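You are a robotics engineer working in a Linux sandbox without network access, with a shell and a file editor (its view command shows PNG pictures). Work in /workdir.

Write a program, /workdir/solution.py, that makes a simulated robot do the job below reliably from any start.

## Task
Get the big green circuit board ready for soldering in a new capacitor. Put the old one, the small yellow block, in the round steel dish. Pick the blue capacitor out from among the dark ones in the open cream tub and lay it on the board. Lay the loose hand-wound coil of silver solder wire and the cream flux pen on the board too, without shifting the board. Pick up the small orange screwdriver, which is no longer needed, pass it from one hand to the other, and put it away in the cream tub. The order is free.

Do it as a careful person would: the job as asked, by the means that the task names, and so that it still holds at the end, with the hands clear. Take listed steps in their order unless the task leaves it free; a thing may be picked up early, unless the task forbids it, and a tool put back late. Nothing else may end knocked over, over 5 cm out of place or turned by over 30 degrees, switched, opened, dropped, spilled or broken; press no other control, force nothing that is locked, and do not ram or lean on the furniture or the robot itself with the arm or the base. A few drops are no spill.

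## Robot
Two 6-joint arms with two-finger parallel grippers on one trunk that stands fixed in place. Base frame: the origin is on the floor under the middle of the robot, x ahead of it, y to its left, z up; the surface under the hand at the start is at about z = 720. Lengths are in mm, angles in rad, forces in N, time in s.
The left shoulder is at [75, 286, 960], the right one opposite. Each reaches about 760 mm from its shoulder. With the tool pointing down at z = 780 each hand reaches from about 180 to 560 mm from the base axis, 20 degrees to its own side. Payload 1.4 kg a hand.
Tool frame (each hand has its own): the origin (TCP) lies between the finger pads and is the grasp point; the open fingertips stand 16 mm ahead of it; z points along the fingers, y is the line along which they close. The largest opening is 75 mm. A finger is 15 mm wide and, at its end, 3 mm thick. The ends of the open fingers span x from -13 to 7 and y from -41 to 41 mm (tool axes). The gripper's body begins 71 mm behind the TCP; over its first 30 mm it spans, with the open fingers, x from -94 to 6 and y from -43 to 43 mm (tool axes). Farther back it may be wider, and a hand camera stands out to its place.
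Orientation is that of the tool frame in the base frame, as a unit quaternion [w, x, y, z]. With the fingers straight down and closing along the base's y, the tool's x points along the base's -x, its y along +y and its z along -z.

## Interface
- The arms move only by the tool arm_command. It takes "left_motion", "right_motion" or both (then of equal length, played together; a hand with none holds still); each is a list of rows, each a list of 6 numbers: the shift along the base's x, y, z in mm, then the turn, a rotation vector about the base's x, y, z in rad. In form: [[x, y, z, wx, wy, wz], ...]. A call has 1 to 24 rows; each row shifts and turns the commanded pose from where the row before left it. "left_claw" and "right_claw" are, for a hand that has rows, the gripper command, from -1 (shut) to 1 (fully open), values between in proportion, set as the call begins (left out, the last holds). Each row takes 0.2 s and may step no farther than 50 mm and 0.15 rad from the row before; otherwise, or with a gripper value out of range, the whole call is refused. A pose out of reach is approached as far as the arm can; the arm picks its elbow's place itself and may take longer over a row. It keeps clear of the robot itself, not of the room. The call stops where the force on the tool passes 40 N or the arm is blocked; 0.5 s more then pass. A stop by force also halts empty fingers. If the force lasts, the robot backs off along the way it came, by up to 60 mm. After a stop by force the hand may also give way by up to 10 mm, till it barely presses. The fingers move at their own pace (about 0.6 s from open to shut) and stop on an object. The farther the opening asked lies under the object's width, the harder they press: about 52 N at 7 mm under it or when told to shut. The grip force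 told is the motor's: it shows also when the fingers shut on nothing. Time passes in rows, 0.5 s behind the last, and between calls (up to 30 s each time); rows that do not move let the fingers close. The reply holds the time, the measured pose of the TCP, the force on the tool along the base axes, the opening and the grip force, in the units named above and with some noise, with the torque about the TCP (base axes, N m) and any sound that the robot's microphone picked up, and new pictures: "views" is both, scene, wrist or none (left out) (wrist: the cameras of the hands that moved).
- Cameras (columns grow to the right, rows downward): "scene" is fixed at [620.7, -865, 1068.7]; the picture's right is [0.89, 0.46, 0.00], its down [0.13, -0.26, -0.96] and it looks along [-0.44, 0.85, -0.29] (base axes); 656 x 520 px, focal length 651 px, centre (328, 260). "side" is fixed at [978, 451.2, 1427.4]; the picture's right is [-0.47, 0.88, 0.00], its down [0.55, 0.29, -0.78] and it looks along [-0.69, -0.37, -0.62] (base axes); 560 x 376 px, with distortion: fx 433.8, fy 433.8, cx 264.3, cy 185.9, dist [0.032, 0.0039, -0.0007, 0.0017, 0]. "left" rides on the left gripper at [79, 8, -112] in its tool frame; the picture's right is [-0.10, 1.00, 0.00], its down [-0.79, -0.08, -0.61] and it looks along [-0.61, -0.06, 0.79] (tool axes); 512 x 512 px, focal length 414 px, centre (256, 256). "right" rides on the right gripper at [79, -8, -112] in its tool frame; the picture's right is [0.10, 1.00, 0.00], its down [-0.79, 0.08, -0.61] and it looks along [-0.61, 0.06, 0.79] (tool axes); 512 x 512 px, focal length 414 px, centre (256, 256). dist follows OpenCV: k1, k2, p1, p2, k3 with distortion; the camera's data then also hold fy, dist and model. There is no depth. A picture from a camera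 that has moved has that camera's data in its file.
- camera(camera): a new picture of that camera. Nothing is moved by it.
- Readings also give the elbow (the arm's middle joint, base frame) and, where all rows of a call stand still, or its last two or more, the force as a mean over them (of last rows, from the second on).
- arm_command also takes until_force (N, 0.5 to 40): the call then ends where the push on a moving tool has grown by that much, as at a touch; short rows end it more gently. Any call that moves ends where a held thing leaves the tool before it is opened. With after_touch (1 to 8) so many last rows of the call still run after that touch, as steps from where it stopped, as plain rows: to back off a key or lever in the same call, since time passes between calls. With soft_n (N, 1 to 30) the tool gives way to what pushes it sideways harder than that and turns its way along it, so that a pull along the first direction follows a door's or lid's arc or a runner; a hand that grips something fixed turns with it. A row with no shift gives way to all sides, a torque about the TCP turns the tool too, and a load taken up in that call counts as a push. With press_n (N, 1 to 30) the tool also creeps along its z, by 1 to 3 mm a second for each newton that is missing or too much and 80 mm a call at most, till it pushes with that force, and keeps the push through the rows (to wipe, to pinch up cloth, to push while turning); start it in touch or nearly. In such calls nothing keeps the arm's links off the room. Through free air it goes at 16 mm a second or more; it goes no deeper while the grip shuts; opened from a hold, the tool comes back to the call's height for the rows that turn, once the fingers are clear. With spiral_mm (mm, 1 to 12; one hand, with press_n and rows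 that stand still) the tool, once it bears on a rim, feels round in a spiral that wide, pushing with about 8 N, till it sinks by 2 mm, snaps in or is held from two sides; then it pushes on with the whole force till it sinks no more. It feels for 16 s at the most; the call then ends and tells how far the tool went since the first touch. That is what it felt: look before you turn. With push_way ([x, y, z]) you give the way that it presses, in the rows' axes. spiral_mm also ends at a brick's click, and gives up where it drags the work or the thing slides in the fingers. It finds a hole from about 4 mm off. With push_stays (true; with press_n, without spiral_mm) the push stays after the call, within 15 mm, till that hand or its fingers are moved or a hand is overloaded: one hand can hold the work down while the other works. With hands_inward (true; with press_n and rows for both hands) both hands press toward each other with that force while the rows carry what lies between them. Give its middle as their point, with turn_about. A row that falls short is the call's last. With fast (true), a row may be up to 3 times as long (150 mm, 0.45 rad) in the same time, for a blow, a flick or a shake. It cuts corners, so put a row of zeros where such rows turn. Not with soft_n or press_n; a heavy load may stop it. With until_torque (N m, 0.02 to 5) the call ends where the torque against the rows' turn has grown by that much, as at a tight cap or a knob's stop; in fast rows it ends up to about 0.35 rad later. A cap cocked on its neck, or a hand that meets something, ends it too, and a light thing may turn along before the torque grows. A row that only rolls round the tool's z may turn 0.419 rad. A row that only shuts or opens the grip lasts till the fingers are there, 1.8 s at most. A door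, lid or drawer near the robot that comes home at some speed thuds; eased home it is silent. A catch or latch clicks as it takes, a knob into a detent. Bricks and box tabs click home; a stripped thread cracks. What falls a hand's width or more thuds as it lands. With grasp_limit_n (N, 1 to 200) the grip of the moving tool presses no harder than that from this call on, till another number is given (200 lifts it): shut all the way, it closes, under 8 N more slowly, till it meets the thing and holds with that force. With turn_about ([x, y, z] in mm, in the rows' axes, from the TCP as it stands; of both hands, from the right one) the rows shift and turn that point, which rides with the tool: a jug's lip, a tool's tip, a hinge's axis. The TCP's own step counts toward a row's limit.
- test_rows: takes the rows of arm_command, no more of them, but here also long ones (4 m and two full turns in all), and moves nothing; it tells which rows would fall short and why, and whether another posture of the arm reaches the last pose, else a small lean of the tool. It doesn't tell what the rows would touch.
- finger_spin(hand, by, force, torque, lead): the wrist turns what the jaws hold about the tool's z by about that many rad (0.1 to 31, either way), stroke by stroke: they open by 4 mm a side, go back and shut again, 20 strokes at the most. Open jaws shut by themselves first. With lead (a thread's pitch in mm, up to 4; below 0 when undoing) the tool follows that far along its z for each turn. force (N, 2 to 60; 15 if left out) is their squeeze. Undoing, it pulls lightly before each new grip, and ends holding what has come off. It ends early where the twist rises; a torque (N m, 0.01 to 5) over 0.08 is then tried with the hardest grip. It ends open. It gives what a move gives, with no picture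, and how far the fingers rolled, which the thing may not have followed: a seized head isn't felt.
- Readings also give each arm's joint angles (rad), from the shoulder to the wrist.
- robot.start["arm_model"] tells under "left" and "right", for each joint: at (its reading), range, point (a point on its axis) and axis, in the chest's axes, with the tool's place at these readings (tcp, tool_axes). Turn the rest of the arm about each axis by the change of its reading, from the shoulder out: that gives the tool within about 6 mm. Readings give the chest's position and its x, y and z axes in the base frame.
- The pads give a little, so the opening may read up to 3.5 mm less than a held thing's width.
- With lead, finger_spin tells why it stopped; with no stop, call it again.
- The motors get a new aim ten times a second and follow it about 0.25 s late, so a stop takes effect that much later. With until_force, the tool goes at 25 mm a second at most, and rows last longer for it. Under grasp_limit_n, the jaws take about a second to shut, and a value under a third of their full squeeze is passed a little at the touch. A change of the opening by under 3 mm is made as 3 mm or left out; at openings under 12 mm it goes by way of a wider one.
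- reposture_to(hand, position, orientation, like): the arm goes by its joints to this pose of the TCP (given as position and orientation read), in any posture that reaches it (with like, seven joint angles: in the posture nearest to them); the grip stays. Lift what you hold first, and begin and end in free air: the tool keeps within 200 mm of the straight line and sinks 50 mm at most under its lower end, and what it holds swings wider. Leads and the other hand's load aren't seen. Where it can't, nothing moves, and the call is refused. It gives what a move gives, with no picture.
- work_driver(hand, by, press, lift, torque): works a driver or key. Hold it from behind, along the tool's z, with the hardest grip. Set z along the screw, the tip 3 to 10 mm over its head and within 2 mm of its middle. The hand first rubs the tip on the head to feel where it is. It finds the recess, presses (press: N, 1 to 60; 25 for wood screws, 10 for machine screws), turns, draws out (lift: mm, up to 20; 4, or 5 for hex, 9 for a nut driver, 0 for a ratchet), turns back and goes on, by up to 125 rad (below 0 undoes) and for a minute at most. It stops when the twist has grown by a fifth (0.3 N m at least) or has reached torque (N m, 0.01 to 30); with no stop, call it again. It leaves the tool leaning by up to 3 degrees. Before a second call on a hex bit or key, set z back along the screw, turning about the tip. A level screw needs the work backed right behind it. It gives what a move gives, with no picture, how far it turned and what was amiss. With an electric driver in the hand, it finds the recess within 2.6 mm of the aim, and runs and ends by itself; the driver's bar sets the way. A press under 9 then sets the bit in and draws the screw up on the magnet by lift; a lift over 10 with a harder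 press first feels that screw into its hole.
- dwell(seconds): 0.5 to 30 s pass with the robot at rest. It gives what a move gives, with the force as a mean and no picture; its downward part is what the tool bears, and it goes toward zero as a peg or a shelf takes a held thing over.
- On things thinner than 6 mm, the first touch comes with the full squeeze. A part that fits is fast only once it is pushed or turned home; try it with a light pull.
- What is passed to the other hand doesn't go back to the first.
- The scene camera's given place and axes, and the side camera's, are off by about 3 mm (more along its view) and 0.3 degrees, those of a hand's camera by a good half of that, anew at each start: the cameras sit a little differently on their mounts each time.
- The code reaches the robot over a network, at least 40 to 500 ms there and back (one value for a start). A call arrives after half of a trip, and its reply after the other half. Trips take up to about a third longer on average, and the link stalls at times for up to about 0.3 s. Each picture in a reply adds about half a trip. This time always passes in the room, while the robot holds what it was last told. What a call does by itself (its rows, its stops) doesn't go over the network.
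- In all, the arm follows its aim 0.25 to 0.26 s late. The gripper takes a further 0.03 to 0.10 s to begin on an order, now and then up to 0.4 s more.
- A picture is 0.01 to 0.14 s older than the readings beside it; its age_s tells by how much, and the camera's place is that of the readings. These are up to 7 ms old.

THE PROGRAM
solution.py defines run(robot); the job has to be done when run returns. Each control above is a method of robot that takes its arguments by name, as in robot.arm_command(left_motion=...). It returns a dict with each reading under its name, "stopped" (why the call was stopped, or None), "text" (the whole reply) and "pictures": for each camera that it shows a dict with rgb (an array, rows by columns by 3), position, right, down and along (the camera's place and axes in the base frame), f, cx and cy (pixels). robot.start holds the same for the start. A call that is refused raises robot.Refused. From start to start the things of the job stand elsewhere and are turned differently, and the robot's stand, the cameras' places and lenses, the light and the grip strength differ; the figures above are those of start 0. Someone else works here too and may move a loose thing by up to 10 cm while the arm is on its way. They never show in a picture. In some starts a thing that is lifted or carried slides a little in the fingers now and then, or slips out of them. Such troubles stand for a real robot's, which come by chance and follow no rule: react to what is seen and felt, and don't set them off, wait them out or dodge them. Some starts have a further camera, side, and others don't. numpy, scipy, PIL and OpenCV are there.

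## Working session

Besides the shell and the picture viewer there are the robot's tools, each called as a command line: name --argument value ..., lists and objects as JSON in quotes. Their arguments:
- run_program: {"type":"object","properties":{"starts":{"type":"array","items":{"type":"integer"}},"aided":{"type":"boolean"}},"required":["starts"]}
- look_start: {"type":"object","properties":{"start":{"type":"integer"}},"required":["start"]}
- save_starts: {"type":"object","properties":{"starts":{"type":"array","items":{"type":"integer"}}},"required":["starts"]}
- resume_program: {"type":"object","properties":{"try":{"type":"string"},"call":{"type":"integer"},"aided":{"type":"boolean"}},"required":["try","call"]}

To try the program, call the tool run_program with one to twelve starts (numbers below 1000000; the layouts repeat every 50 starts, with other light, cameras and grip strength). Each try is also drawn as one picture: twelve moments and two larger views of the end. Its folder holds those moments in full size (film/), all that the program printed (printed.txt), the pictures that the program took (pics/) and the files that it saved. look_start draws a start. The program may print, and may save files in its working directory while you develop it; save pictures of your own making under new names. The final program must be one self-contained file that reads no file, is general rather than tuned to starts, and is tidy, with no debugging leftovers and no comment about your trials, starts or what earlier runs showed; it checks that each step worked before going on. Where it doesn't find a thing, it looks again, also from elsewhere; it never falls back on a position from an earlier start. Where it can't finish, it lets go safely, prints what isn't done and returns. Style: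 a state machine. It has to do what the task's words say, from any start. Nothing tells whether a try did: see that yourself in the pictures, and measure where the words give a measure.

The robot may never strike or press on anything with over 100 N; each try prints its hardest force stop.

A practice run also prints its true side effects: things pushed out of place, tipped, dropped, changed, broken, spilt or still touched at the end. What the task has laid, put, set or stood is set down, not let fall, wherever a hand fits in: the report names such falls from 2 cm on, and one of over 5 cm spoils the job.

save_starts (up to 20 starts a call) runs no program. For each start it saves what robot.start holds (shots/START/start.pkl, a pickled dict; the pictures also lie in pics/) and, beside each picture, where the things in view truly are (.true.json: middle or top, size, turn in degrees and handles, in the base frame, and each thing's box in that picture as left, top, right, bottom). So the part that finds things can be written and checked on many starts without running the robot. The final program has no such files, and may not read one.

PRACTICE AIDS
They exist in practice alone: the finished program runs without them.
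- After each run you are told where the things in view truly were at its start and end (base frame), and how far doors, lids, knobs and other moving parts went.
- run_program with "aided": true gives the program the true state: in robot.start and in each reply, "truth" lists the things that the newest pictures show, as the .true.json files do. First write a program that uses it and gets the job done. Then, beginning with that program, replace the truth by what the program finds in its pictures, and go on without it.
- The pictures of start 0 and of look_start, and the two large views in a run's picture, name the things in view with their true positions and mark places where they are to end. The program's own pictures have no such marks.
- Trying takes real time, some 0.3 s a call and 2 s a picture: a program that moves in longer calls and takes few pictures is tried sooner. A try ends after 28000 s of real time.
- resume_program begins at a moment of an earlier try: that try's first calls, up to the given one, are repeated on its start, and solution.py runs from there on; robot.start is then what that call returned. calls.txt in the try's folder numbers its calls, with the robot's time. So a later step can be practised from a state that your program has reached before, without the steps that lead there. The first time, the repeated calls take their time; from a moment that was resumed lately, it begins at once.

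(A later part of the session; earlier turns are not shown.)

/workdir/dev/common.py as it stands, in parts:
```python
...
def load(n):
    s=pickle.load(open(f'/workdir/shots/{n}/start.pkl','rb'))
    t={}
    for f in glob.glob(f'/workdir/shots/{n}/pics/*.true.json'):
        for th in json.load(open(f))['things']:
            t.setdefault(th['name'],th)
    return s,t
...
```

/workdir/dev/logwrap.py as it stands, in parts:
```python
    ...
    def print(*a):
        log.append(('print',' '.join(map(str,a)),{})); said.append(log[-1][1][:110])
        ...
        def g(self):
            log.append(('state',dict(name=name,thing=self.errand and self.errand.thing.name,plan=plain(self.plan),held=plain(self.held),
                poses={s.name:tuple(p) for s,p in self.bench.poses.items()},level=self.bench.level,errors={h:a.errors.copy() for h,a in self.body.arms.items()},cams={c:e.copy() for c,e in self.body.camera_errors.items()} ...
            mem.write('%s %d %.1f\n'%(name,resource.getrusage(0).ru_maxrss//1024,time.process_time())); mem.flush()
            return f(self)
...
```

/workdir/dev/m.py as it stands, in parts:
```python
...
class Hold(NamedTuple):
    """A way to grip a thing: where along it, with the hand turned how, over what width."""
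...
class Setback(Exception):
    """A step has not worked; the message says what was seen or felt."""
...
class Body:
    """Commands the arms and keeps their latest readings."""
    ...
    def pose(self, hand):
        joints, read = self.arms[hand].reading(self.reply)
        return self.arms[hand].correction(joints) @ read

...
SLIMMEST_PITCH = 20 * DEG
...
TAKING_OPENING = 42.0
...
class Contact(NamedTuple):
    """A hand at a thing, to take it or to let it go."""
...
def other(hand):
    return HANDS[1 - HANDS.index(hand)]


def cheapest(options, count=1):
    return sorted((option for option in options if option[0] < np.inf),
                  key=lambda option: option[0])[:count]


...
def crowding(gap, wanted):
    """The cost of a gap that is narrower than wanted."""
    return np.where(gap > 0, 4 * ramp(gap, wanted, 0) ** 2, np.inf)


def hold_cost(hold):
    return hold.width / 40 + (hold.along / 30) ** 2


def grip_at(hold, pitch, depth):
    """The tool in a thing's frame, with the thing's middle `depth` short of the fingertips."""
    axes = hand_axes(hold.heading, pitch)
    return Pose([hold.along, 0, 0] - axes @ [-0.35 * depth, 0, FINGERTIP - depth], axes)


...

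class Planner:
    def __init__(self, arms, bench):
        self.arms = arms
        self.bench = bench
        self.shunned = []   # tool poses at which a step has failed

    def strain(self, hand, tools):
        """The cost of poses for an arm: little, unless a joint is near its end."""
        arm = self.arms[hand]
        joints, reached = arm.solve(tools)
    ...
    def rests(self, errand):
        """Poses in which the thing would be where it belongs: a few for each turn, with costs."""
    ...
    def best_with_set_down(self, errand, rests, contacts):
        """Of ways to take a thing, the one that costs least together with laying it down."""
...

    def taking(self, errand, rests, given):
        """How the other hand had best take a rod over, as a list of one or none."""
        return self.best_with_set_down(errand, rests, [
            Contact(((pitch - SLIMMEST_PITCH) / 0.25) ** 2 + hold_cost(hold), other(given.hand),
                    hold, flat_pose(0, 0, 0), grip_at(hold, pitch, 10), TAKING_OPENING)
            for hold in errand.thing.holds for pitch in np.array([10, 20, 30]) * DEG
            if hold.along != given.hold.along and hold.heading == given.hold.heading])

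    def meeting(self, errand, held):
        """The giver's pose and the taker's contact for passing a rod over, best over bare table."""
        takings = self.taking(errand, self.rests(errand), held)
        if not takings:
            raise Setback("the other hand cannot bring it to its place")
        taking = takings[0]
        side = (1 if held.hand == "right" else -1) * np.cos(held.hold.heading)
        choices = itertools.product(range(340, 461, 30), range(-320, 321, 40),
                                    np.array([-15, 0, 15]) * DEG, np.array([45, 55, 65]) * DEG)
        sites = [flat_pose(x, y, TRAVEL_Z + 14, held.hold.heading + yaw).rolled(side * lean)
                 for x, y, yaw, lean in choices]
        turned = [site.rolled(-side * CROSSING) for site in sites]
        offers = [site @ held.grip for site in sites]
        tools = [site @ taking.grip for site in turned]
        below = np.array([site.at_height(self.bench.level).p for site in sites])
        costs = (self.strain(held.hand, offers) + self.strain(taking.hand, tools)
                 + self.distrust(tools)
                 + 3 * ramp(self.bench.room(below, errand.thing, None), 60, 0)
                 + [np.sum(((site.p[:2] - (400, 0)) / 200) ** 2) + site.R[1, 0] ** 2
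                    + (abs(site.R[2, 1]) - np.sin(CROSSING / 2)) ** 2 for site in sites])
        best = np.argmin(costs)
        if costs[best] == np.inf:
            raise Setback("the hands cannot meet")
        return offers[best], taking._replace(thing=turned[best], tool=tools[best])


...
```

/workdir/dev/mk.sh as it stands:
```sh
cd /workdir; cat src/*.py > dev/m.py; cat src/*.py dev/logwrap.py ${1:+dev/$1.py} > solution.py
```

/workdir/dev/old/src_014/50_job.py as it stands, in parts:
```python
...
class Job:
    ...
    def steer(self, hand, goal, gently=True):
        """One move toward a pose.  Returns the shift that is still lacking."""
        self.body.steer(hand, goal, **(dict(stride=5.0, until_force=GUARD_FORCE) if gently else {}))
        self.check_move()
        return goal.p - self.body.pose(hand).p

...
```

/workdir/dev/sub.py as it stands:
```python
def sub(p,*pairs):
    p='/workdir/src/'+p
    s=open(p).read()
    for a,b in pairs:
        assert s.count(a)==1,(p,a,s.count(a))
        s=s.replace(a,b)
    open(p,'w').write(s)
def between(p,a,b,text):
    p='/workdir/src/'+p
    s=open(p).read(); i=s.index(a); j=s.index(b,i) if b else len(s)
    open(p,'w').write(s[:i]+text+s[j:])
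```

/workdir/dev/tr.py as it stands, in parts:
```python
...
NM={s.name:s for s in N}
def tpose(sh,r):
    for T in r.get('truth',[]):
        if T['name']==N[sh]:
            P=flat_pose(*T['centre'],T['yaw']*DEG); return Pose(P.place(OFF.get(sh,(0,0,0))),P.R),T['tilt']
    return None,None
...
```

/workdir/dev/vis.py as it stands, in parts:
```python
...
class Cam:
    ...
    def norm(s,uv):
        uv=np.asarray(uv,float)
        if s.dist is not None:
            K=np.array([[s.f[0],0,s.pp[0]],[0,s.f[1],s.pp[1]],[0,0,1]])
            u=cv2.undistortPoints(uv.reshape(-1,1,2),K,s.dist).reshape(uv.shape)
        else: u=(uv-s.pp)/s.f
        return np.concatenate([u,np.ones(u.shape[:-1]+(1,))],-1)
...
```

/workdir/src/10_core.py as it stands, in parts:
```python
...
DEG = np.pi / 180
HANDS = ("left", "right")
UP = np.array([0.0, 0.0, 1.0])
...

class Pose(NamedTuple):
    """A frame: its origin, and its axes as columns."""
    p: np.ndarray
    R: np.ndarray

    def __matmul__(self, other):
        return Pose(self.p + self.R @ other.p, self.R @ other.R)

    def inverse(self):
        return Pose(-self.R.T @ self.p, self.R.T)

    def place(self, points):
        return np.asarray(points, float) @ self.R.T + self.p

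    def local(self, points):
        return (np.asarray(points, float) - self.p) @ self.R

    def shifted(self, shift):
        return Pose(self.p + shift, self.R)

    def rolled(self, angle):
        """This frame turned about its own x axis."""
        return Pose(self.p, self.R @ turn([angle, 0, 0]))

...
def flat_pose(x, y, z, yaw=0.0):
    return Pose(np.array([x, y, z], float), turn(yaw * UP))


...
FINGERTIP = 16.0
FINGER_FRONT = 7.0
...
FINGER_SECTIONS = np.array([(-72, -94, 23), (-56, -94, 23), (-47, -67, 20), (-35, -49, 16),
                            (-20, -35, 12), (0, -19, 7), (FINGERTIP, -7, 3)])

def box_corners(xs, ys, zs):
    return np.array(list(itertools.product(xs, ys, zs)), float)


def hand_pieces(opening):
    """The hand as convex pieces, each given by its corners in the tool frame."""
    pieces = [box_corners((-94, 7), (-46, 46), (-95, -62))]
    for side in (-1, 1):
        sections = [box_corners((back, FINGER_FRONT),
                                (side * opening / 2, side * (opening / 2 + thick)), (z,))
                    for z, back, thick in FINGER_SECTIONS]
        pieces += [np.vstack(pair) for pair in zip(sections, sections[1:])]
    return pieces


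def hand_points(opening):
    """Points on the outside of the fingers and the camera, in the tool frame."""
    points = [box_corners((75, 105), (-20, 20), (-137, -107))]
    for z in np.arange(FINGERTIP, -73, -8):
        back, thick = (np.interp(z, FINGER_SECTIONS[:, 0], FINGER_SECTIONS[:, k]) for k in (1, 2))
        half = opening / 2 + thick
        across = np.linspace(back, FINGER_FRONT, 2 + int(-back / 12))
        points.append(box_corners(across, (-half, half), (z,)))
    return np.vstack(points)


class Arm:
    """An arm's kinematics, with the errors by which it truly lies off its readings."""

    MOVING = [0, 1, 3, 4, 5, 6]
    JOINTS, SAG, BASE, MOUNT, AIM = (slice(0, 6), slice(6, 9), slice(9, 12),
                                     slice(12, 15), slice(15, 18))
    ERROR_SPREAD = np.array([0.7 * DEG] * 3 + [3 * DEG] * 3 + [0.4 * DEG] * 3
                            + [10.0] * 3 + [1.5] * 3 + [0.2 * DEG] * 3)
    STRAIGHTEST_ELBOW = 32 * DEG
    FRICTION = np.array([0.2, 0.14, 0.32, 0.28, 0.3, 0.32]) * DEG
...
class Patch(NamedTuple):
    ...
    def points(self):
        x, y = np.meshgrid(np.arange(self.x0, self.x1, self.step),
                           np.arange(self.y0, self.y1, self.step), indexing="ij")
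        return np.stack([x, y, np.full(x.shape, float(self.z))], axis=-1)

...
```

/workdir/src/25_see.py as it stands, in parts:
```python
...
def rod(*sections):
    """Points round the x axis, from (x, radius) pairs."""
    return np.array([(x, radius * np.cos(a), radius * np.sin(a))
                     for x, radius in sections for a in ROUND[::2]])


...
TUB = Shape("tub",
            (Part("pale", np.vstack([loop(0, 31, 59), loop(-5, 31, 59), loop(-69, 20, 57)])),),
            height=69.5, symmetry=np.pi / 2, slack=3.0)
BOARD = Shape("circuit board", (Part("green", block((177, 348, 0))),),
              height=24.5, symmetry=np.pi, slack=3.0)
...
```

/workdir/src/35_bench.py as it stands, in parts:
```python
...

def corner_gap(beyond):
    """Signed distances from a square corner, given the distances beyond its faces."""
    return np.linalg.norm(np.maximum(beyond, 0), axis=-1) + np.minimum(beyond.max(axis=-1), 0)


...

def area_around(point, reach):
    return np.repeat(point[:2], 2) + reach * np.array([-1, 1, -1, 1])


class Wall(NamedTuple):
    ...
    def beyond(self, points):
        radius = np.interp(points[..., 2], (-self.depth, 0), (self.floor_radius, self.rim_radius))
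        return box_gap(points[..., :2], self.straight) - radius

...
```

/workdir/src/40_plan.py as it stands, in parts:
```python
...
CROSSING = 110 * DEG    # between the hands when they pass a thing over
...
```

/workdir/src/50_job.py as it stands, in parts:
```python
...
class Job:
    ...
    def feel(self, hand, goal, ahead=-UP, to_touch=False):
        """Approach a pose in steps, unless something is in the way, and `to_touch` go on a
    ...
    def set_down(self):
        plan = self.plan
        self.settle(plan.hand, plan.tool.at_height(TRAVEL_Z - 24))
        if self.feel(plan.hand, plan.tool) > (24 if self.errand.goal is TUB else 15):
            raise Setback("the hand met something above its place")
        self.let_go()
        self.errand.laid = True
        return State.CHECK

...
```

```bash
cd /workdir/dev; cat > t_pass.py <<'E'
from tr import *
from scipy.spatial import cKDTree
def dense(opening):
    P=[]
    for z in np.arange(16,-73,-2):
        back,thick=(np.interp(z,FINGER_SECTIONS[:,0],FINGER_SECTIONS[:,k]) for k in(1,2))
        ys=np.linspace(opening/2,opening/2+thick,4); P.append(box_corners(np.linspace(back,7,3+int(-back/3)),np.r_[ys,-ys],(z,)))
    return np.vstack(P)
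if __name__=='__main__':
 for run in sum((runs(p) for p in sys.argv[1:]),[]):
    if not os.path.exists(f'/workdir/runs/{run}/log.pkl'): continue
    L=pickle.load(open(f'/workdir/runs/{run}/log.pkl','rb')); b=Body(type('R',(),{'start':L[0][2]})); st=None; hist=[]
    for n,k,r in L[1:]:
        if n=='state':
            st=k; hist=[]
            for h in HANDS: b.arms[h].errors=k['errors'][h]
        if n=='arm_command' and st['name']=='pass_over':
            b.reply=r; g=st['held']['hand']; t=other(g); sh=NM[st['thing']]; hist.append((b.pose(g),b.pose(t),tpose(sh,r)[0]))
            if k.get(t+'_claw')==-1:
                grip=Pose(*st['held']['thing']).inverse()@Pose(*st['held']['tool']); G,T,S=hist[-2]; rod=G@grip.inverse()
                gap=cKDTree(G.place(dense(12))).query(T.place(dense(42)))[0].min(); tg=rod.inverse()@T; hd=np.cos(st['held']['hold'][1])
                print(run[1:],sh.name[:3],'hold %d %+d'%(st['held']['hold'][0],hd),'pitch %3.0f %3.0f'%tuple(hd*np.arcsin(x.R[0,2])/DEG for x in(grip,tg)),'lean %3.0f'%(np.arcsin(grip.R[1,2])/DEG),'tips',tg.place([0,0,16]).round().astype(int),'gap %.0f'%gap,'push',rod.R.T@(G.p-hist[-4][0].p),'close',T.R.T@((hist[-1][0].p-G.p)-(hist[-1][1].p-T.p)),'w',r[t+'_gripper_width'])
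E
python t_pass.py '014*' '01[789]*'
```

```text
14_start13 flu hold 34 +1 pitch -10  10 lean  -0 tips [ -4 -10   3] gap 14 push [-0.  -0.1 -0.1] close [-0.2  1.  -0.2] w 11.5
14_start13 scr hold -14 -1 pitch  20  20 lean   0 tips [-51   9   3] gap 8 push [ 0.2  0.1 -0. ] close [ 0.8  0.8 -0.8] w 12.4
14_start24 scr hold -14 -1 pitch  25  10 lean   0 tips [-47  10   4] gap 12 push [ 0.1 -0.  -0.1] close [ 0.9  3.4 -0.7] w 12.8
14_start26 flu hold -38 -1 pitch  10  10 lean   0 tips [ 0 10  3] gap 9 push [-0.1 -0.1 -0.1] close [ 0.3  2.2 -0.4] w 11.6
14_start26 scr hold -14 -1 pitch  20  20 lean   0 tips [-50  10   4] gap 7 push [-0.1 -0.   0. ] close [ 0.8  0.6 -1.3] w 12.4
14_start58 scr hold -50 -1 pitch  20  20 lean   0 tips [-14  11   5] gap 8 push [-0.  -0.1 -0. ] close [ 0.4  2.4 -0.3] w 12.6
14_start60 scr hold -50 -1 pitch  20  10 lean   0 tips [-11   9   4] gap 8 push [-0.1 -0.1 -0.1] close [ 0.4 -1.3 -0.2] w 12.8
14_start61 scr hold -50 +1 pitch  30  10 lean  -0 tips [-15 -11   3] gap 14 push [-0.1 -0.1 -0. ] close [ 1.4  2.6 -0. ] w 12.6
14_start64 scr hold -14 +1 pitch  30  10 lean   0 tips [-51 -10   4] gap 1 push [-0.  -0.1 -0.1] close [ 1.1  0.6 -0.4] w 12.5
14_start65 scr hold -14 +1 pitch  30  10 lean   0 tips [-52 -10   2] gap 1 push [-0.2 -0.3  0.2] close [ 1.2 -1.8 -1.2] w 12.2
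14_start66 scr hold -14 +1 pitch  20  10 lean  -0 tips [-53 -10   3] gap 6 push [ 0.1  0.1 -0. ] close [ 0.6  0.6 -1. ] w 12.6
14_start67 scr hold -14 -1 pitch  20  20 lean  -0 tips [-51  10   3] gap 8 push [ 0.1  0.2 -0.1] close [-0.2  2.8 -0.2] w 12.6
17_start15 scr hold -14 -1 pitch  20  20 lean  -0 tips [-50  10   3] gap 7 push [ 0.   0.1 -0.1] close [ 0.2  0.7 -0.6] w 12.7
17_start16 scr hold -14 +1 pitch  20  10 lean   0 tips [-54 -11   4] gap 6 push [-0.   0.2 -0.1] close [ 0.3 -0.8  0.1] w 12.6
17_start17 scr hold -14 -1 pitch  20  20 lean  -0 tips [-48  11   3] gap 5 push [-0.1 -0.1 -0. ] close [1.2 4.7 0.2] w 12.8
17_start25 scr hold -14 +1 pitch  20  10 lean  -0 tips [-50  -8   4] gap 3 push [-0.2 -0.4  0.2] close [-0.1  0.6 -0. ] w 12.6
17_start28 scr hold -14 +1 pitch  20  10 lean  -0 tips [-51 -10   3] gap 5 push [ 0.1  0.2 -0.1] close [-0.1 -0.2 -0.4] w 12.8
17_start32 scr hold -14 -1 pitch  20  20 lean   0 tips [-50  10   5] gap 6 push [-0.1  0.  -0.1] close [ 0.8 -2.2 -0.8] w 12.4
17_start34 scr hold -14 -1 pitch  20  10 lean  -0 tips [-46  11   5] gap 5 push [-0.3 -0.1 -0. ] close [ 1.2 -1.  -0.3] w 12.9
17_start51 scr hold -14 +1 pitch  10  20 lean   0 tips [-52 -11   4] gap 13 push [ 0.1  0.1 -0.1] close [ 0.7  0.9 -0.7] w 12.6
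17_start52 scr hold -14 -1 pitch  30  20 lean   0 tips [-51  10   3] gap 12 push [ 0.2  0.1 -0.1] close [ 0.8 -2.1 -1.2] w 12.6
17_start53 scr hold -14 +1 pitch  20  10 lean  -0 tips [-51 -10   5] gap 3 push [ 0.2 -0.1 -0. ] close [ 0.3 -6.4 -1.6] w 12.8
17_start54 scr hold -14 +1 pitch -20  10 lean   0 tips [-53 -11   2] gap 16 push [0.  0.  0.1] close [ 0.4 -2.4 -1.2] w 12.7
18_start35 scr hold -14 +1 pitch  10  20 lean  -0 tips [-49 -10   3] gap 10 push [-0.1 -0.1 -0.2] close [ 0.8  1.6 -0.5] w 12.5
19_start55 scr hold -14 +1 pitch  20  20 lean   0 tips [-51 -10   3] gap 7 push [-0.1 -0.  -0.1] close [ 0.3  0.7 -0. ] w 12.5
19_start56 scr hold -14 +1 pitch  20  20 lean  -0 tips [-49 -10   4] gap 6 push [-0.1 -0.1 -0. ] close [ 0.2  2.2 -0.1] w 12.6
19_start57 scr hold -50 +1 pitch  -0  10 lean   0 tips [-19   1  -1] gap 1 push [ 4.  -5.6  2.4] close [ 2.  -1.7 -0.2] w 0.0
19_start57 scr hold -50 +1 pitch  -0  11 lean   0 tips [-20   1  -1] gap 0 push [ 4.7 -6.2  2.1] close [ 1.8 -1.9 -0.5] w 0.0
19_start57 scr hold -50 +1 pitch  -0  11 lean   0 tips [-15  -8   1] gap 1 push [ 0.8 -0.8  0.6] close [ 1.9  0.4 -0.9] w 12.2
19_start59 scr hold -14 -1 pitch  20  20 lean   0 tips [-50  11   4] gap 6 push [ 0.  -0.1 -0.1] close [ 0.7  2.7 -0.4] w 12.9
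19_start62 scr hold -14 -1 pitch  20  20 lean  -0 tips [-51   8   5] gap 8 push [ 0.1  0.1 -0.1] close [ 1.  -3.2 -0.2] w 12.5
19_start63 flu hold 34 +1 pitch -10  10 lean  -0 tips [-2 -9  4] gap 13 push [-0.2 -0.1 -0.1] close [ 1.3 -1.2 -0.8] w 11.9
19_start63 scr hold -14 -1 pitch  20  20 lean  -0 tips [-50   9   3] gap 8 push [ 0.2  0.1 -0.1] close [ 1.9 -0.3 -0.3] w 12.5
19_start68 scr hold -14 +1 pitch  10  10 lean   0 tips [-53 -11   5] gap 8 push [ 0.1  0.1 -0.1] close [ 1.2 -2.5 -0.5] w 12.6
19_start69 scr hold -14 +1 pitch  20  20 lean  -0 tips [-50 -11   4] gap 5 push [-0.1  0.2 -0.2] close [ 0.8  0.4 -0. ] w 12.5
19_start70 scr hold -50 +1 pitch  20  10 lean   0 tips [-16 -10   3] gap 8 push [ 0.   0.2 -0. ] close [ 1.   1.6 -0. ] w 12.3
19_start71 scr hold -14 -1 pitch  10  20 lean   0 tips [-49  11   3] gap 1 push [-0.1 -0.3 -0.1] close [ 0.8  3.2 -0.5] w 12.5
19_start72 scr hold -50 -1 pitch  30  20 lean   0 tips [-13  10   4] gap 3 push [-0.   0.  -0.1] close [ 0.4  0.5 -0.9] w 12.7
19_start73 scr hold -14 -1 pitch  10  20 lean  -0 tips [-49  10   5] gap 1 push [ 0.  -0.1 -0.1] close [ 0.4 -1.6 -0.5] w 12.8
```

```bash
cd /workdir/dev; cat > e.py <<'E'
from sub import *
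sub('10_core.py',
("""def box_corners(xs, ys, zs):
    return np.array(list(itertools.product(xs, ys, zs)), float)


def hand_pieces""","""def finger_section(z):
    \"\"\"The x of a finger's back and its thickness.\"\"\"
    return (np.interp(z, FINGER_SECTIONS[:, 0], FINGER_SECTIONS[:, k]) for k in (1, 2))


def hand_pieces"""),
("""class Pose(NamedTuple):
""","""def box_corners(xs, ys, zs):
    return np.array(list(itertools.product(xs, ys, zs)), float)


def corner_gap(beyond):
    \"\"\"Signed distances from a square corner, given the distances beyond its faces.\"\"\"
    return np.linalg.norm(np.maximum(beyond, 0), axis=-1) + np.minimum(beyond.max(axis=-1), 0)


def box_gap(points, half):
    \"\"\"Signed distances from a box that is centred on the origin.\"\"\"
    return corner_gap(np.abs(points) - half)


class Pose(NamedTuple):
"""),
("""        back, thick = (np.interp(z, FINGER_SECTIONS[:, 0], FINGER_SECTIONS[:, k]) for k in (1, 2))
""","""        back, thick = finger_section(z)
"""),
("""class Arm:
""","""def finger_gap(points, opening):
    \"\"\"Signed distances of points in the tool frame from the pair of fingers.\"\"\"
    x, y, z = points.T
    back, thick = finger_section(z)
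    return corner_gap(np.column_stack([np.maximum(x - FINGER_FRONT, 0.8 * (back - x)),
                                       np.abs(y) - opening / 2 - thick, z - FINGERTIP]))


class Arm:
"""))
between('35_bench.py',"def corner_gap","def area_around","")
between('40_plan.py',"    def taking(","    def meeting(",
'''    def taking(self, errand, rests, given):
        """How the other hand had best take a rod over, as a list of one or none."""
        return self.best_with_set_down(errand, rests, [
            contact for hold in errand.thing.holds for pitch in np.array([10, 20, 30]) * DEG
            if hold.along != given.hold.along and hold.heading == given.hold.heading
            for contact in cheapest(takings(given, hold, pitch))])

''')
sub('40_plan.py',
("""class Planner:
""",'''def takings(given, hold, pitch):
    """Ways to take a rod from the other hand at a hold, or a little farther from that hand."""
    for farther in (0, 3, 6, 9):
        spot = hold._replace(along=hold.along + farther * np.sign(hold.along - given.hold.along))
        grip = grip_at(spot, pitch, 10)
        gap = min(finger_gap(shut.local(wide.place(hand_points(TAKING_OPENING))), hold.width).min()
                  for shut, wide in itertools.permutations((given.grip, grip)))
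        cost = (((pitch - SLIMMEST_PITCH) / 0.25) ** 2 + hold_cost(hold) + (farther / 9) ** 2
                + 2 * crowding(gap - 2, 12))
        yield Contact(cost, other(given.hand), spot, flat_pose(0, 0, 0), grip, TAKING_OPENING)


class Planner:
'''),
("""        takings = self.taking(errand, self.rests(errand), held)
        if not takings:
            raise Setback("the other hand cannot bring it to its place")
        taking = takings[0]
""","""        options = self.taking(errand, self.rests(errand), held)
        if not options:
            raise Setback("the other hand cannot bring it to its place")
        taking = options[0]
"""))
E
cp m.py m_old.py; python e.py; sh mk.sh; cat t_plan.py; python - <<'E'
from t_pass import *
for ga,ta in((-14,-50),(-50,-14)):
  for hd in(0,np.pi):
    for gp in(-20,0,10,20,30,40):
        h=Hold(ga,hd,12); g=Contact(0,'left',h,flat_pose(0,0,0),grip_at(h,gp*DEG,5),30); s='%d %d %3d:'%(ga,hd,gp)
        for p in(10,20,30):
            for c in cheapest(takings(g,Hold(ta,hd,12),p*DEG)) or [None]:
                s+=' | none' if not c else ' | %d c%.1f gap %.0f %.0f'%(c.hold.along,c.cost-hold_cost(Hold(ta,hd,12)),cKDTree(g.tool.place(dense(12))).query(c.tool.place(dense(42)))[0].min(),cKDTree(g.tool.place(dense(42))).query(c.tool.place(dense(12)))[0].min())
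        print(s)
E
```

```text
from common import *; from m import *; from t_see import N,truth
import time,sys
def true_bench(n):
    s,t=load(n); B=Bench()
    for sh in N: B.poses[sh]=truth(sh,t)
    P=B.poses[BOARD]; B.poses[BOARD]=Pose(P.p,P.R@turn([0.077,-0.036,0]))
    M=np.load('maps.npy'); B.clutter,B.heaps=M[n%len(M)]
    return {h:Arm(h,s) for h in HANDS},B
t0=load(0)[1]; T0=truth(TUB,t0)
CAPS={k:(T0.inverse()@flat_pose(*th['centre'],th['yaw']*DEG),np.array(th['size'])/2) for k,th in t0.items() if 'microfarad' in k}
def clear(B,d):
    tub=B.poses[TUB]; H=tub.local(d.tool.place(hand_points(d.opening))); R=tub.local(d.thing.place(np.outer(np.linspace(-65,65,30),[1,0,0])))
    tall=[v for k,v in CAPS.items() if 'one m' in k or 'four' in k]
    return ' H%.0f R%.0f W%.0f'%(min(box_gap(P.local(H),h).min() for P,h in tall),min(box_gap(P.local(R)[:,:2],h[:2]).min() for P,h in tall),WALLS[TUB].gap(H,True).min())
def ang(tool):
    return np.array(Rotation.from_matrix(tool.R@np.diag([-1,1,-1])).as_euler('ZXY',degrees=True)*[1,1,-1]).round()[[0,2,1]].astype(int)
if __name__=='__main__':
  for n in range(int(sys.argv[1]),int(sys.argv[2])):
    A,B=true_bench(n); P=Planner(A,B); out=[]; t0=time.time()
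    for e in [e for e in [Errand(COIL,BOARD,90),Errand(NEW_CAPACITOR,BOARD,10),Errand(PEN,BOARD,-90),Errand(OLD_CAPACITOR,DISH),Errand(SCREWDRIVER,TUB,pass_over=True)] if len(sys.argv)<4 or e.thing.name[:3] in sys.argv[3]]:
        if e.goal is TUB and B.support(B.poses[NEW_CAPACITOR].p) is TUB: del B.poses[NEW_CAPACITOR]
        try:
            g=P.grasp(e); txt="%s%.1f%s@%d"%(g.hand[0],g.cost,ang(g.tool),g.hold.along)
            if g.passing:
                _,g=P.meeting(e,g); txt+=' %d'%g.hold.along
            d=P.set_down(e,g); B.poses[e.thing]=d.thing
            txt+='>%.1f%s'%(d.cost,B.floor(e.goal).local(d.thing.place([d.hold.along,0,0])).round().astype(int))
            if e.thing in RODS: txt+=str(ang(d.tool))+(clear(B,d) if e.goal is TUB else '')
        except Setback as x: txt='FAIL '+str(x)
        out.append(' '.join(txt.split()))
    print(n,' | '.join(out),'%.0fs'%(time.time()-t0))
-14 0 -20: | none | none | none
-14 0   0: | -50 c6.1 gap 0 0 | none | none
-14 0  10: | -50 c0.5 gap 1 1 | -50 c4.0 gap 0 0 | none
-14 0  20: | -50 c0.6 gap 0 0 | -50 c0.1 gap 1 1 | -50 c2.4 gap 0 1
-14 0  30: | -50 c1.3 gap 0 0 | -50 c0.3 gap 0 0 | -50 c1.1 gap 1 1
-14 0  40: | -50 c1.5 gap 0 0 | -50 c0.8 gap 0 0 | -50 c1.4 gap 0 0
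-14 3 -20: | -50 c2.9 gap 0 0 | none | none
-14 3   0: | -50 c0.6 gap 0 0 | -53 c0.5 gap 0 0 | -50 c1.4 gap 0 0
-14 3  10: | -50 c0.9 gap 1 1 | -50 c0.7 gap 0 0 | -53 c1.7 gap 0 0
-14 3  20: | -50 c1.8 gap 0 0 | -50 c1.2 gap 1 1 | -50 c2.0 gap 0 0
-14 3  30: | none | -50 c2.6 gap 1 0 | -50 c2.8 gap 1 1
-14 3  40: | none | none | -50 c4.0 gap 0 0
-50 0 -20: | -14 c2.9 gap 0 0 | none | none
-50 0   0: | -14 c0.6 gap 0 0 | -11 c0.5 gap 0 0 | -14 c1.4 gap 0 0
-50 0  10: | -14 c0.9 gap 1 1 | -14 c0.7 gap 0 0 | -11 c1.7 gap 0 0
-50 0  20: | -14 c1.8 gap 0 0 | -14 c1.2 gap 1 1 | -14 c2.0 gap 0 0
-50 0  30: | none | -14 c2.6 gap 1 0 | -14 c2.8 gap 1 1
-50 0  40: | none | none | -14 c4.0 gap 0 0
-50 3 -20: | none | none | none
-50 3   0: | -14 c6.1 gap 0 0 | none | none
-50 3  10: | -14 c0.5 gap 1 1 | -14 c4.0 gap 0 0 | none
-50 3  20: | -14 c0.6 gap 0 0 | -14 c0.1 gap 1 1 | -14 c2.4 gap 0 1
-50 3  30: | -14 c1.3 gap 0 0 | -14 c0.3 gap 0 0 | -14 c1.1 gap 1 1
-50 3  40: | -14 c1.5 gap 0 0 | -14 c0.8 gap 0 0 | -14 c1.4 gap 0 0
```

```bash
cd /workdir/dev; cat > e.py <<'E'
from sub import *
sub('40_plan.py',
("""        gap = min(finger_gap(shut""","""        hands = given.grip, flat_pose(0, 0, 0).rolled(CROSSING) @ grip
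        gap = min(finger_gap(shut"""),
("itertools.permutations((given.grip, grip))","itertools.permutations(hands)"))
E
python e.py; sh mk.sh;  python - <<'E'
from t_pass import *
X=flat_pose(0,0,0).rolled(CROSSING)
for ga,ta in((-14,-50),):
  for hd in(0,np.pi):
    for gp in(-20,0,10,20,30,40):
        h=Hold(ga,hd,12); g=Contact(0,'left',h,flat_pose(0,0,0),grip_at(h,gp*DEG,5),30); s='%d %d %3d:'%(ga,hd,gp)
        for p in(10,20,30):
            for c in cheapest(takings(g,Hold(ta,hd,12),p*DEG)) or [None]:
                s+=' | none' if not c else ' | %d c%.1f gap %.0f %.0f'%(c.hold.along,c.cost-hold_cost(Hold(ta,hd,12)),cKDTree(g.tool.place(dense(12))).query((X@c.tool).place(dense(42)))[0].min(),cKDTree(g.tool.place(dense(42))).query((X@c.tool).place(dense(12)))[0].min())
        print(s)
E
(python t_plan.py 0 10 scr,flu > o1.txt &  python t_plan.py 10 20 scr,flu > o2.txt; wait); cat o1.txt o2.txt
```

```text
-14 0 -20: | -59 c1.8 gap 24 11 | -53 c0.3 gap 22 12 | -50 c0.5 gap 22 14
-14 0   0: | -59 c1.7 gap 20 12 | -53 c0.2 gap 18 13 | -50 c0.5 gap 17 15
-14 0  10: | -59 c1.9 gap 16 11 | -53 c0.3 gap 14 11 | -50 c0.5 gap 13 14
-14 0  20: | -59 c2.6 gap 11 9 | -56 c0.8 gap 11 12 | -56 c0.9 gap 14 17
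-14 0  30: | -59 c4.9 gap 5 6 | -59 c2.9 gap 8 12 | -59 c2.2 gap 10 17
-14 0  40: | none | none | -59 c7.5 gap 4 12
-14 3 -20: | none | none | none
-14 3   0: | -59 c6.8 gap 4 11 | -59 c7.5 gap 2 7 | none
-14 3  10: | -59 c1.9 gap 11 16 | -59 c2.2 gap 9 11 | -59 c5.7 gap 6 5
-14 3  20: | -53 c0.8 gap 11 13 | -56 c0.7 gap 12 11 | -59 c3.1 gap 12 8
-14 3  30: | -50 c0.5 gap 14 13 | -56 c0.4 gap 17 14 | -59 c2.2 gap 17 10
-14 3  40: | -50 c0.5 gap 18 14 | -53 c0.4 gap 18 12 | -59 c2.0 gap 20 11
0 r9.7[-81 10 -8]@-2>0.9[14 88 11][56 5 10] | r13.7[18 10 0]@-14 -53>6.5[ 6 -50 20][-108 20 -20] H38 R12 W5 21s
1 r0.9[32 20 0]@-2>0.6[ -1 -92 11][74 25 0] | r21.6[ 6 10 0]@-14 -59>12.9[-45 -43 15][-63 10 0] H33 R22 W4 11s
2 r1.6[82 30 0]@-2>0.7[16 92 11][65 25 0] | r17.1[40 30 0]@-14 -53>9.2[ 8 -45 16][50 20 0] H44 R19 W3 13s
3 r1.3[-62 20 0]@-2>0.8[16 92 11][82 15 0] | r17.4[45 20 0]@-14 -56>10.1[-11 -43 20][-46 20 -20] H28 R15 W10 12s
4 r3.0[64 40 0]@-2>1.5[ 1 107 11][52 35 0] | r19.2[ 49 -10 0]@-14 -59>7.4[ 49 -59 19][-156 10 -20] H43 R33 W4 18s
5 r1.4[-37 10 0]@-2>0.6[ -1 -92 11][65 15 0] | r16.3[51 20 0]@-14 -56>8.9[ 6 -48 20][-119 20 -20] H35 R19 W7 13s
6 r1.4[82 30 0]@-2>0.6[ 1 -88 11][59 35 0] | r13.1[-117 20 0]@-14 -56>5.1[ 3 -48 20][-92 20 -20] H35 R16 W7 13s
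7 r0.9[ 0 20 0]@-2>0.6[ 1 -88 11][64 25 0] | r25.4[118 0 8]@-50 -11>13.4[55 8 16][ 8 20 0] H16 R33 W-0 13s
8 l11.8[-155 30 8]@-2>0.7[ -1 -92 11][60 35 10] | r18.1[ 5 10 0]@-50 -11>11.0[ 14 -55 18][-101 20 -10] H51 R84 W3 20s
9 r2.9[-11 30 0]@-38>0.6[-16 56 11][55 25 0] | r21.2[-53 20 0]@-50 -8>13.8[31 1 18][-49 20 10] H10 R23 W7 15s
10 r2.5[-30 40 0]@-2>1.1[14 88 11][73 35 0] | r20.4[-5 20 0]@-14 -56>13.2[ 61 -52 18][-162 20 10] H47 R13 W-2 14s
11 r3.2[28 35 0]@-2>2.3[-29 -73 11][68 40 1] | r21.1[-69 30 0]@-50 -14>11.5[ 14 -52 17][-85 10 10] H47 R80 W7 17s
12 r1.2[-85 20 0]@-2>0.6[ 1 -88 11][65 25 0] | r13.3[42 20 0]@-14 -56>6.1[ 8 -50 18][-8 20 10] H41 R14 W6 13s
13 r11.6[-34 -10 0]@34 -8>4.0[ 4 98 16][70 15 0] | r16.0[58 20 0]@-14 -56>8.7[ 2 -42 16][-31 20 0] H40 R19 W5 41s
14 r1.4[86 20 0]@-2>0.8[-14 -88 11][62 25 0] | r20.6[-16 30 0]@-50 -14>13.4[53 14 15][14 10 0] H8 R21 W0 13s
15 r2.9[70 40 0]@-2>1.3[31 92 11][76 35 0] | r18.0[79 20 0]@-14 -56>10.4[-11 -43 20][ 53 20 -20] H28 R15 W10 18s
16 r2.4[63 40 0]@-2>0.9[14 88 11][65 35 0] | r14.2[-44 20 0]@-14 -56>6.8[ 2 -42 18][ 55 20 -10] H38 R19 W6 15s
17 r1.1[77 20 0]@-2>0.6[ 1 -88 11][61 25 0] | r15.4[-97 20 0]@-14 -56>7.9[ 9 -48 18][-20 20 10] H39 R22 W7 14s
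18 l10.0[-177 10 15]@-2>0.6[ 1 -88 11][-103 5 0] | r18.8[-41 10 0]@-14 -53>11.6[-13 -35 16][55 20 0] H34 R15 W5 44s
19 r1.4[82 30 0]@-2>0.6[-1 88 11][64 25 0] | r15.2[-98 20 0]@-14 -56>7.6[ -1 -42 18][-139 20 -10] H37 R17 W6 15s
```

```bash
cd /workdir/dev; python - <<'E'
from sub import *
sub('40_plan.py',("(farther / 9) ** 2","(farther / 7) ** 4"))
E
sh mk.sh; python tr.py 019_start55 125 131 | grep -v " fit "; python tr.py 019_start72 178 186 | grep -v " fit "; for r in 019_start73 017_start34; do python tr.py $r 0 | grep -v " fit " | grep -B6 -A4 "stopped"; done
```

```text
125 r 8 (-2 -1 -31) uf -> (286.9 147.6 808.8) F (-2 -5 1) w10.5  T(296 153 797)
126 r 6 (1 -1 -27) uf -> (286.9 147.7 783.1) F (0 -2 3) w10.5  T(296 153 771)
127 r 4 (-0 -0 -15) uf -> (286.6 147.2 768.4) F (1 0 1) w10.5  T(296 152 756)
128 r 4 (1 2 -9) uf -> (286.5 145.8 761.6) F (-1 -3 4) w10.5  T(295 151 750)
129 r 2 (0 0 0)  -> (286.9 145.9 761.8) F (-2 -4 3) w19.5  T(293 152 749)
== check flux pen (286 148 758)
130 r 4 (3 2 32)  -> (287.4 144.9 774.1) F (-1 1 -3) w19.5  T(293 152 749)
131 r 3 (-1 0 21)  -> (288.4 146.6 795.1) F (-2 -5 -2) w19.5  T(293 152 749)
178 cam side T(389 -80 840) 177 t108
== set_down screwdriver (405 -79 741)
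179 l 7 (-1 2 -32) uf -> (405.8 -79.1 812.2) F (-0 -0 2) w12.5  T(389 -79 811)
180 l 11 (-1 0 -45) uf -> (404.7 -78.4 767.2) F (-4 6 3) w12.5  T(388 -78 767)
181 l 5 (0 0 -15) uf -> (404.0 -78.2 752.3) F (1 -0 1) w12.5  T(387 -77 751)
182 l 4 (1 0 -11) uf -> (404.4 -79.7 743.1) F (-2 3 3) w12.5  T(388 -79 743)
183 l 2 (0 0 0)  -> (404.8 -79.5 743.4) F (-2 2 1) w21.5  T(389 -84 741)
== check screwdriver (405 -79 741)
184 l 4 (4 -6 32)  -> (405.2 -79.5 755.5) F (-2 2 -2) w21.5  T(387 -82 729)
185 l 3 (-0 -0 21)  -> (405.7 -80.1 776.1) F (0 1 -3) w21.5  T(387 -82 729)
186 l 5 (-1 0 35)  -> (405.5 -80.0 811.2) F (1 -1 -2) w21.5  T(387 -82 729)
125 r 2 (0 0 0)  -> (354.5 -276.4 838.5) F (2 -1 -2) w37.1  T(362 -274 728)
126 r 12 (-3 1 -56) uf -> (354.5 -275.7 785.8) F (-0 -0 2) w37.1  T(362 -274 728)
127 cam right T(362 -274 728) -171 t3
== grasp flux pen (354 -275 740)
128 r 6 (-0 -1 -19) uf -> (355.2 -275.7 766.7) F (0 -0 2) w37.1  T(362 -274 728)
129 r 5 (-1 0 -15) uf -> (353.5 -275.3 750.5) F (-0 1 4) w37.1  T(362 -274 728)
130 r 5 (4 0 -15) uf -> (354.5 -275.0 738.3) F (1 -1 -1) w37.1 stopped in row 5 (right hand): the force on the tool passed its limit  T(362 -274 728)
131 r 2 (0 0 0)  -> (354.5 -274.8 738.3) F (-0 -0 -0) w10.2  T(362 -273 728)
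== lift flux pen None
132 r 3 (0 0 16)  -> (352.9 -274.7 751.0) F (1 -1 -4) w10.2  T(360 -273 740)
133 r 3 (3 0 22)  -> (354.3 -275.1 772.1) F (0 0 -3) w10.2  T(361 -273 761)
110 r 13 (-2 -0 -60) uf -> (307.7 -248.7 782.6) F (-1 0 2) w37.0  T(311 -248 728)
111 cam right T(311 -248 728) 100 t3
== grasp flux pen (308 -246 735)
112 r 6 (-1 4 -20) uf -> (306.1 -244.7 761.2) F (-1 0 3) w37.0  T(311 -248 728)
113 r 5 (1 -1 -15) uf -> (306.3 -245.2 746.4) F (0 0 1) w37.0  T(311 -248 728)
114 r 5 (2 0 -17) uf -> (307.2 -245.3 739.2) F (-4 0 15) w37.0  T(311 -248 728)
115 r 2 (0 0 0)  -> (304.5 -245.7 740.1) F (-4 0 6) w17.8 stopped in row 1 (right hand): the force on the tool passed its limit  T(307 -249 728)
116 r 2 (0 0 0)  -> (305.2 -245.2 740.1) F (-0 -0 2) w10.4  T(308 -248 728)
== lift flux pen None
117 r 3 (3 1 17)  -> (306.4 -245.3 752.2) F (2 -0 -4) w10.4  T(309 -248 740)
118 r 3 (-0 0 21)  -> (305.1 -245.6 773.3) F (0 1 -3) w10.4  T(308 -249 761)
```

```bash
cd /workdir/dev; python - <<'E'
from sub import *
sub('50_job.py',("""        if self.feel(plan.hand, plan.tool) > (24 if self.errand.goal is TUB else 15):
            raise Setback("the hand met something above its place")
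""","""        left = self.feel(plan.hand, plan.tool)
        if left > (24 if self.errand.goal is TUB else 15):
            raise Setback("the hand met something above its place")
        if left > 2.5 and self.errand.goal is BOARD:
            # Fingers that press on the board would drag it as they open.
            self.body.steer(plan.hand, self.body.pose(plan.hand).shifted(2 * UP))
"""))
E
sh mk.sh; cat t_fall.py
```

```text
from tr import *
for run in sum((runs(p) for p in sys.argv[1:]),[]):
    L=pickle.load(open(f'/workdir/runs/{run}/log.pkl','rb')); A={h:Arm(h,L[0][2]) for h in HANDS}; out=[]; C=[e for e in L if e[0] in('state','arm_command')]
    for i,(n,k,r) in enumerate(C):
        if n=='state':
            st=k
            for h in HANDS: A[h].errors=k['errors'][h]
            continue
        if st['name']=='set_down' and st['plan']['hand']+'_claw' in k:
            h=st['plan']['hand']; sh=NM[st['thing']]; q,P=A[h].reading(prev); P=A[h].correction(q)@P
            nx=[e for e in C[i+1:i+5] if e[0]=='arm_command'][-1][2]; T0=tpose(sh,prev)[0]; T1=tpose(sh,nx)[0]
            t='%s %.0f'%(sh.name[:3],T0.p[2]-T1.p[2])
            if sh is SCREWDRIVER:
                tub=tpose(TUB,prev)[0]; pl=Pose(*st['plan']['thing']); tl=Pose(*st['plan']['tool'])
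                t+=' (z%.0f early %.0f planned %.0f lean %.0f at %s yaw %.0f)'%(T1.p[2],P.p[2]-tl.p[2],pl.p[2]-6.3-(st['poses']['tub'][0][2]-66.5),np.arcsin(tl.R[2,1])/DEG,tub.local(T0.place([st['plan']['hold'][0],0,0]))[:2].round(),((T0.yaw-tub.yaw)/DEG+90)%180-90)
            out.append(t)
        prev=r
    print(run,*out)
```

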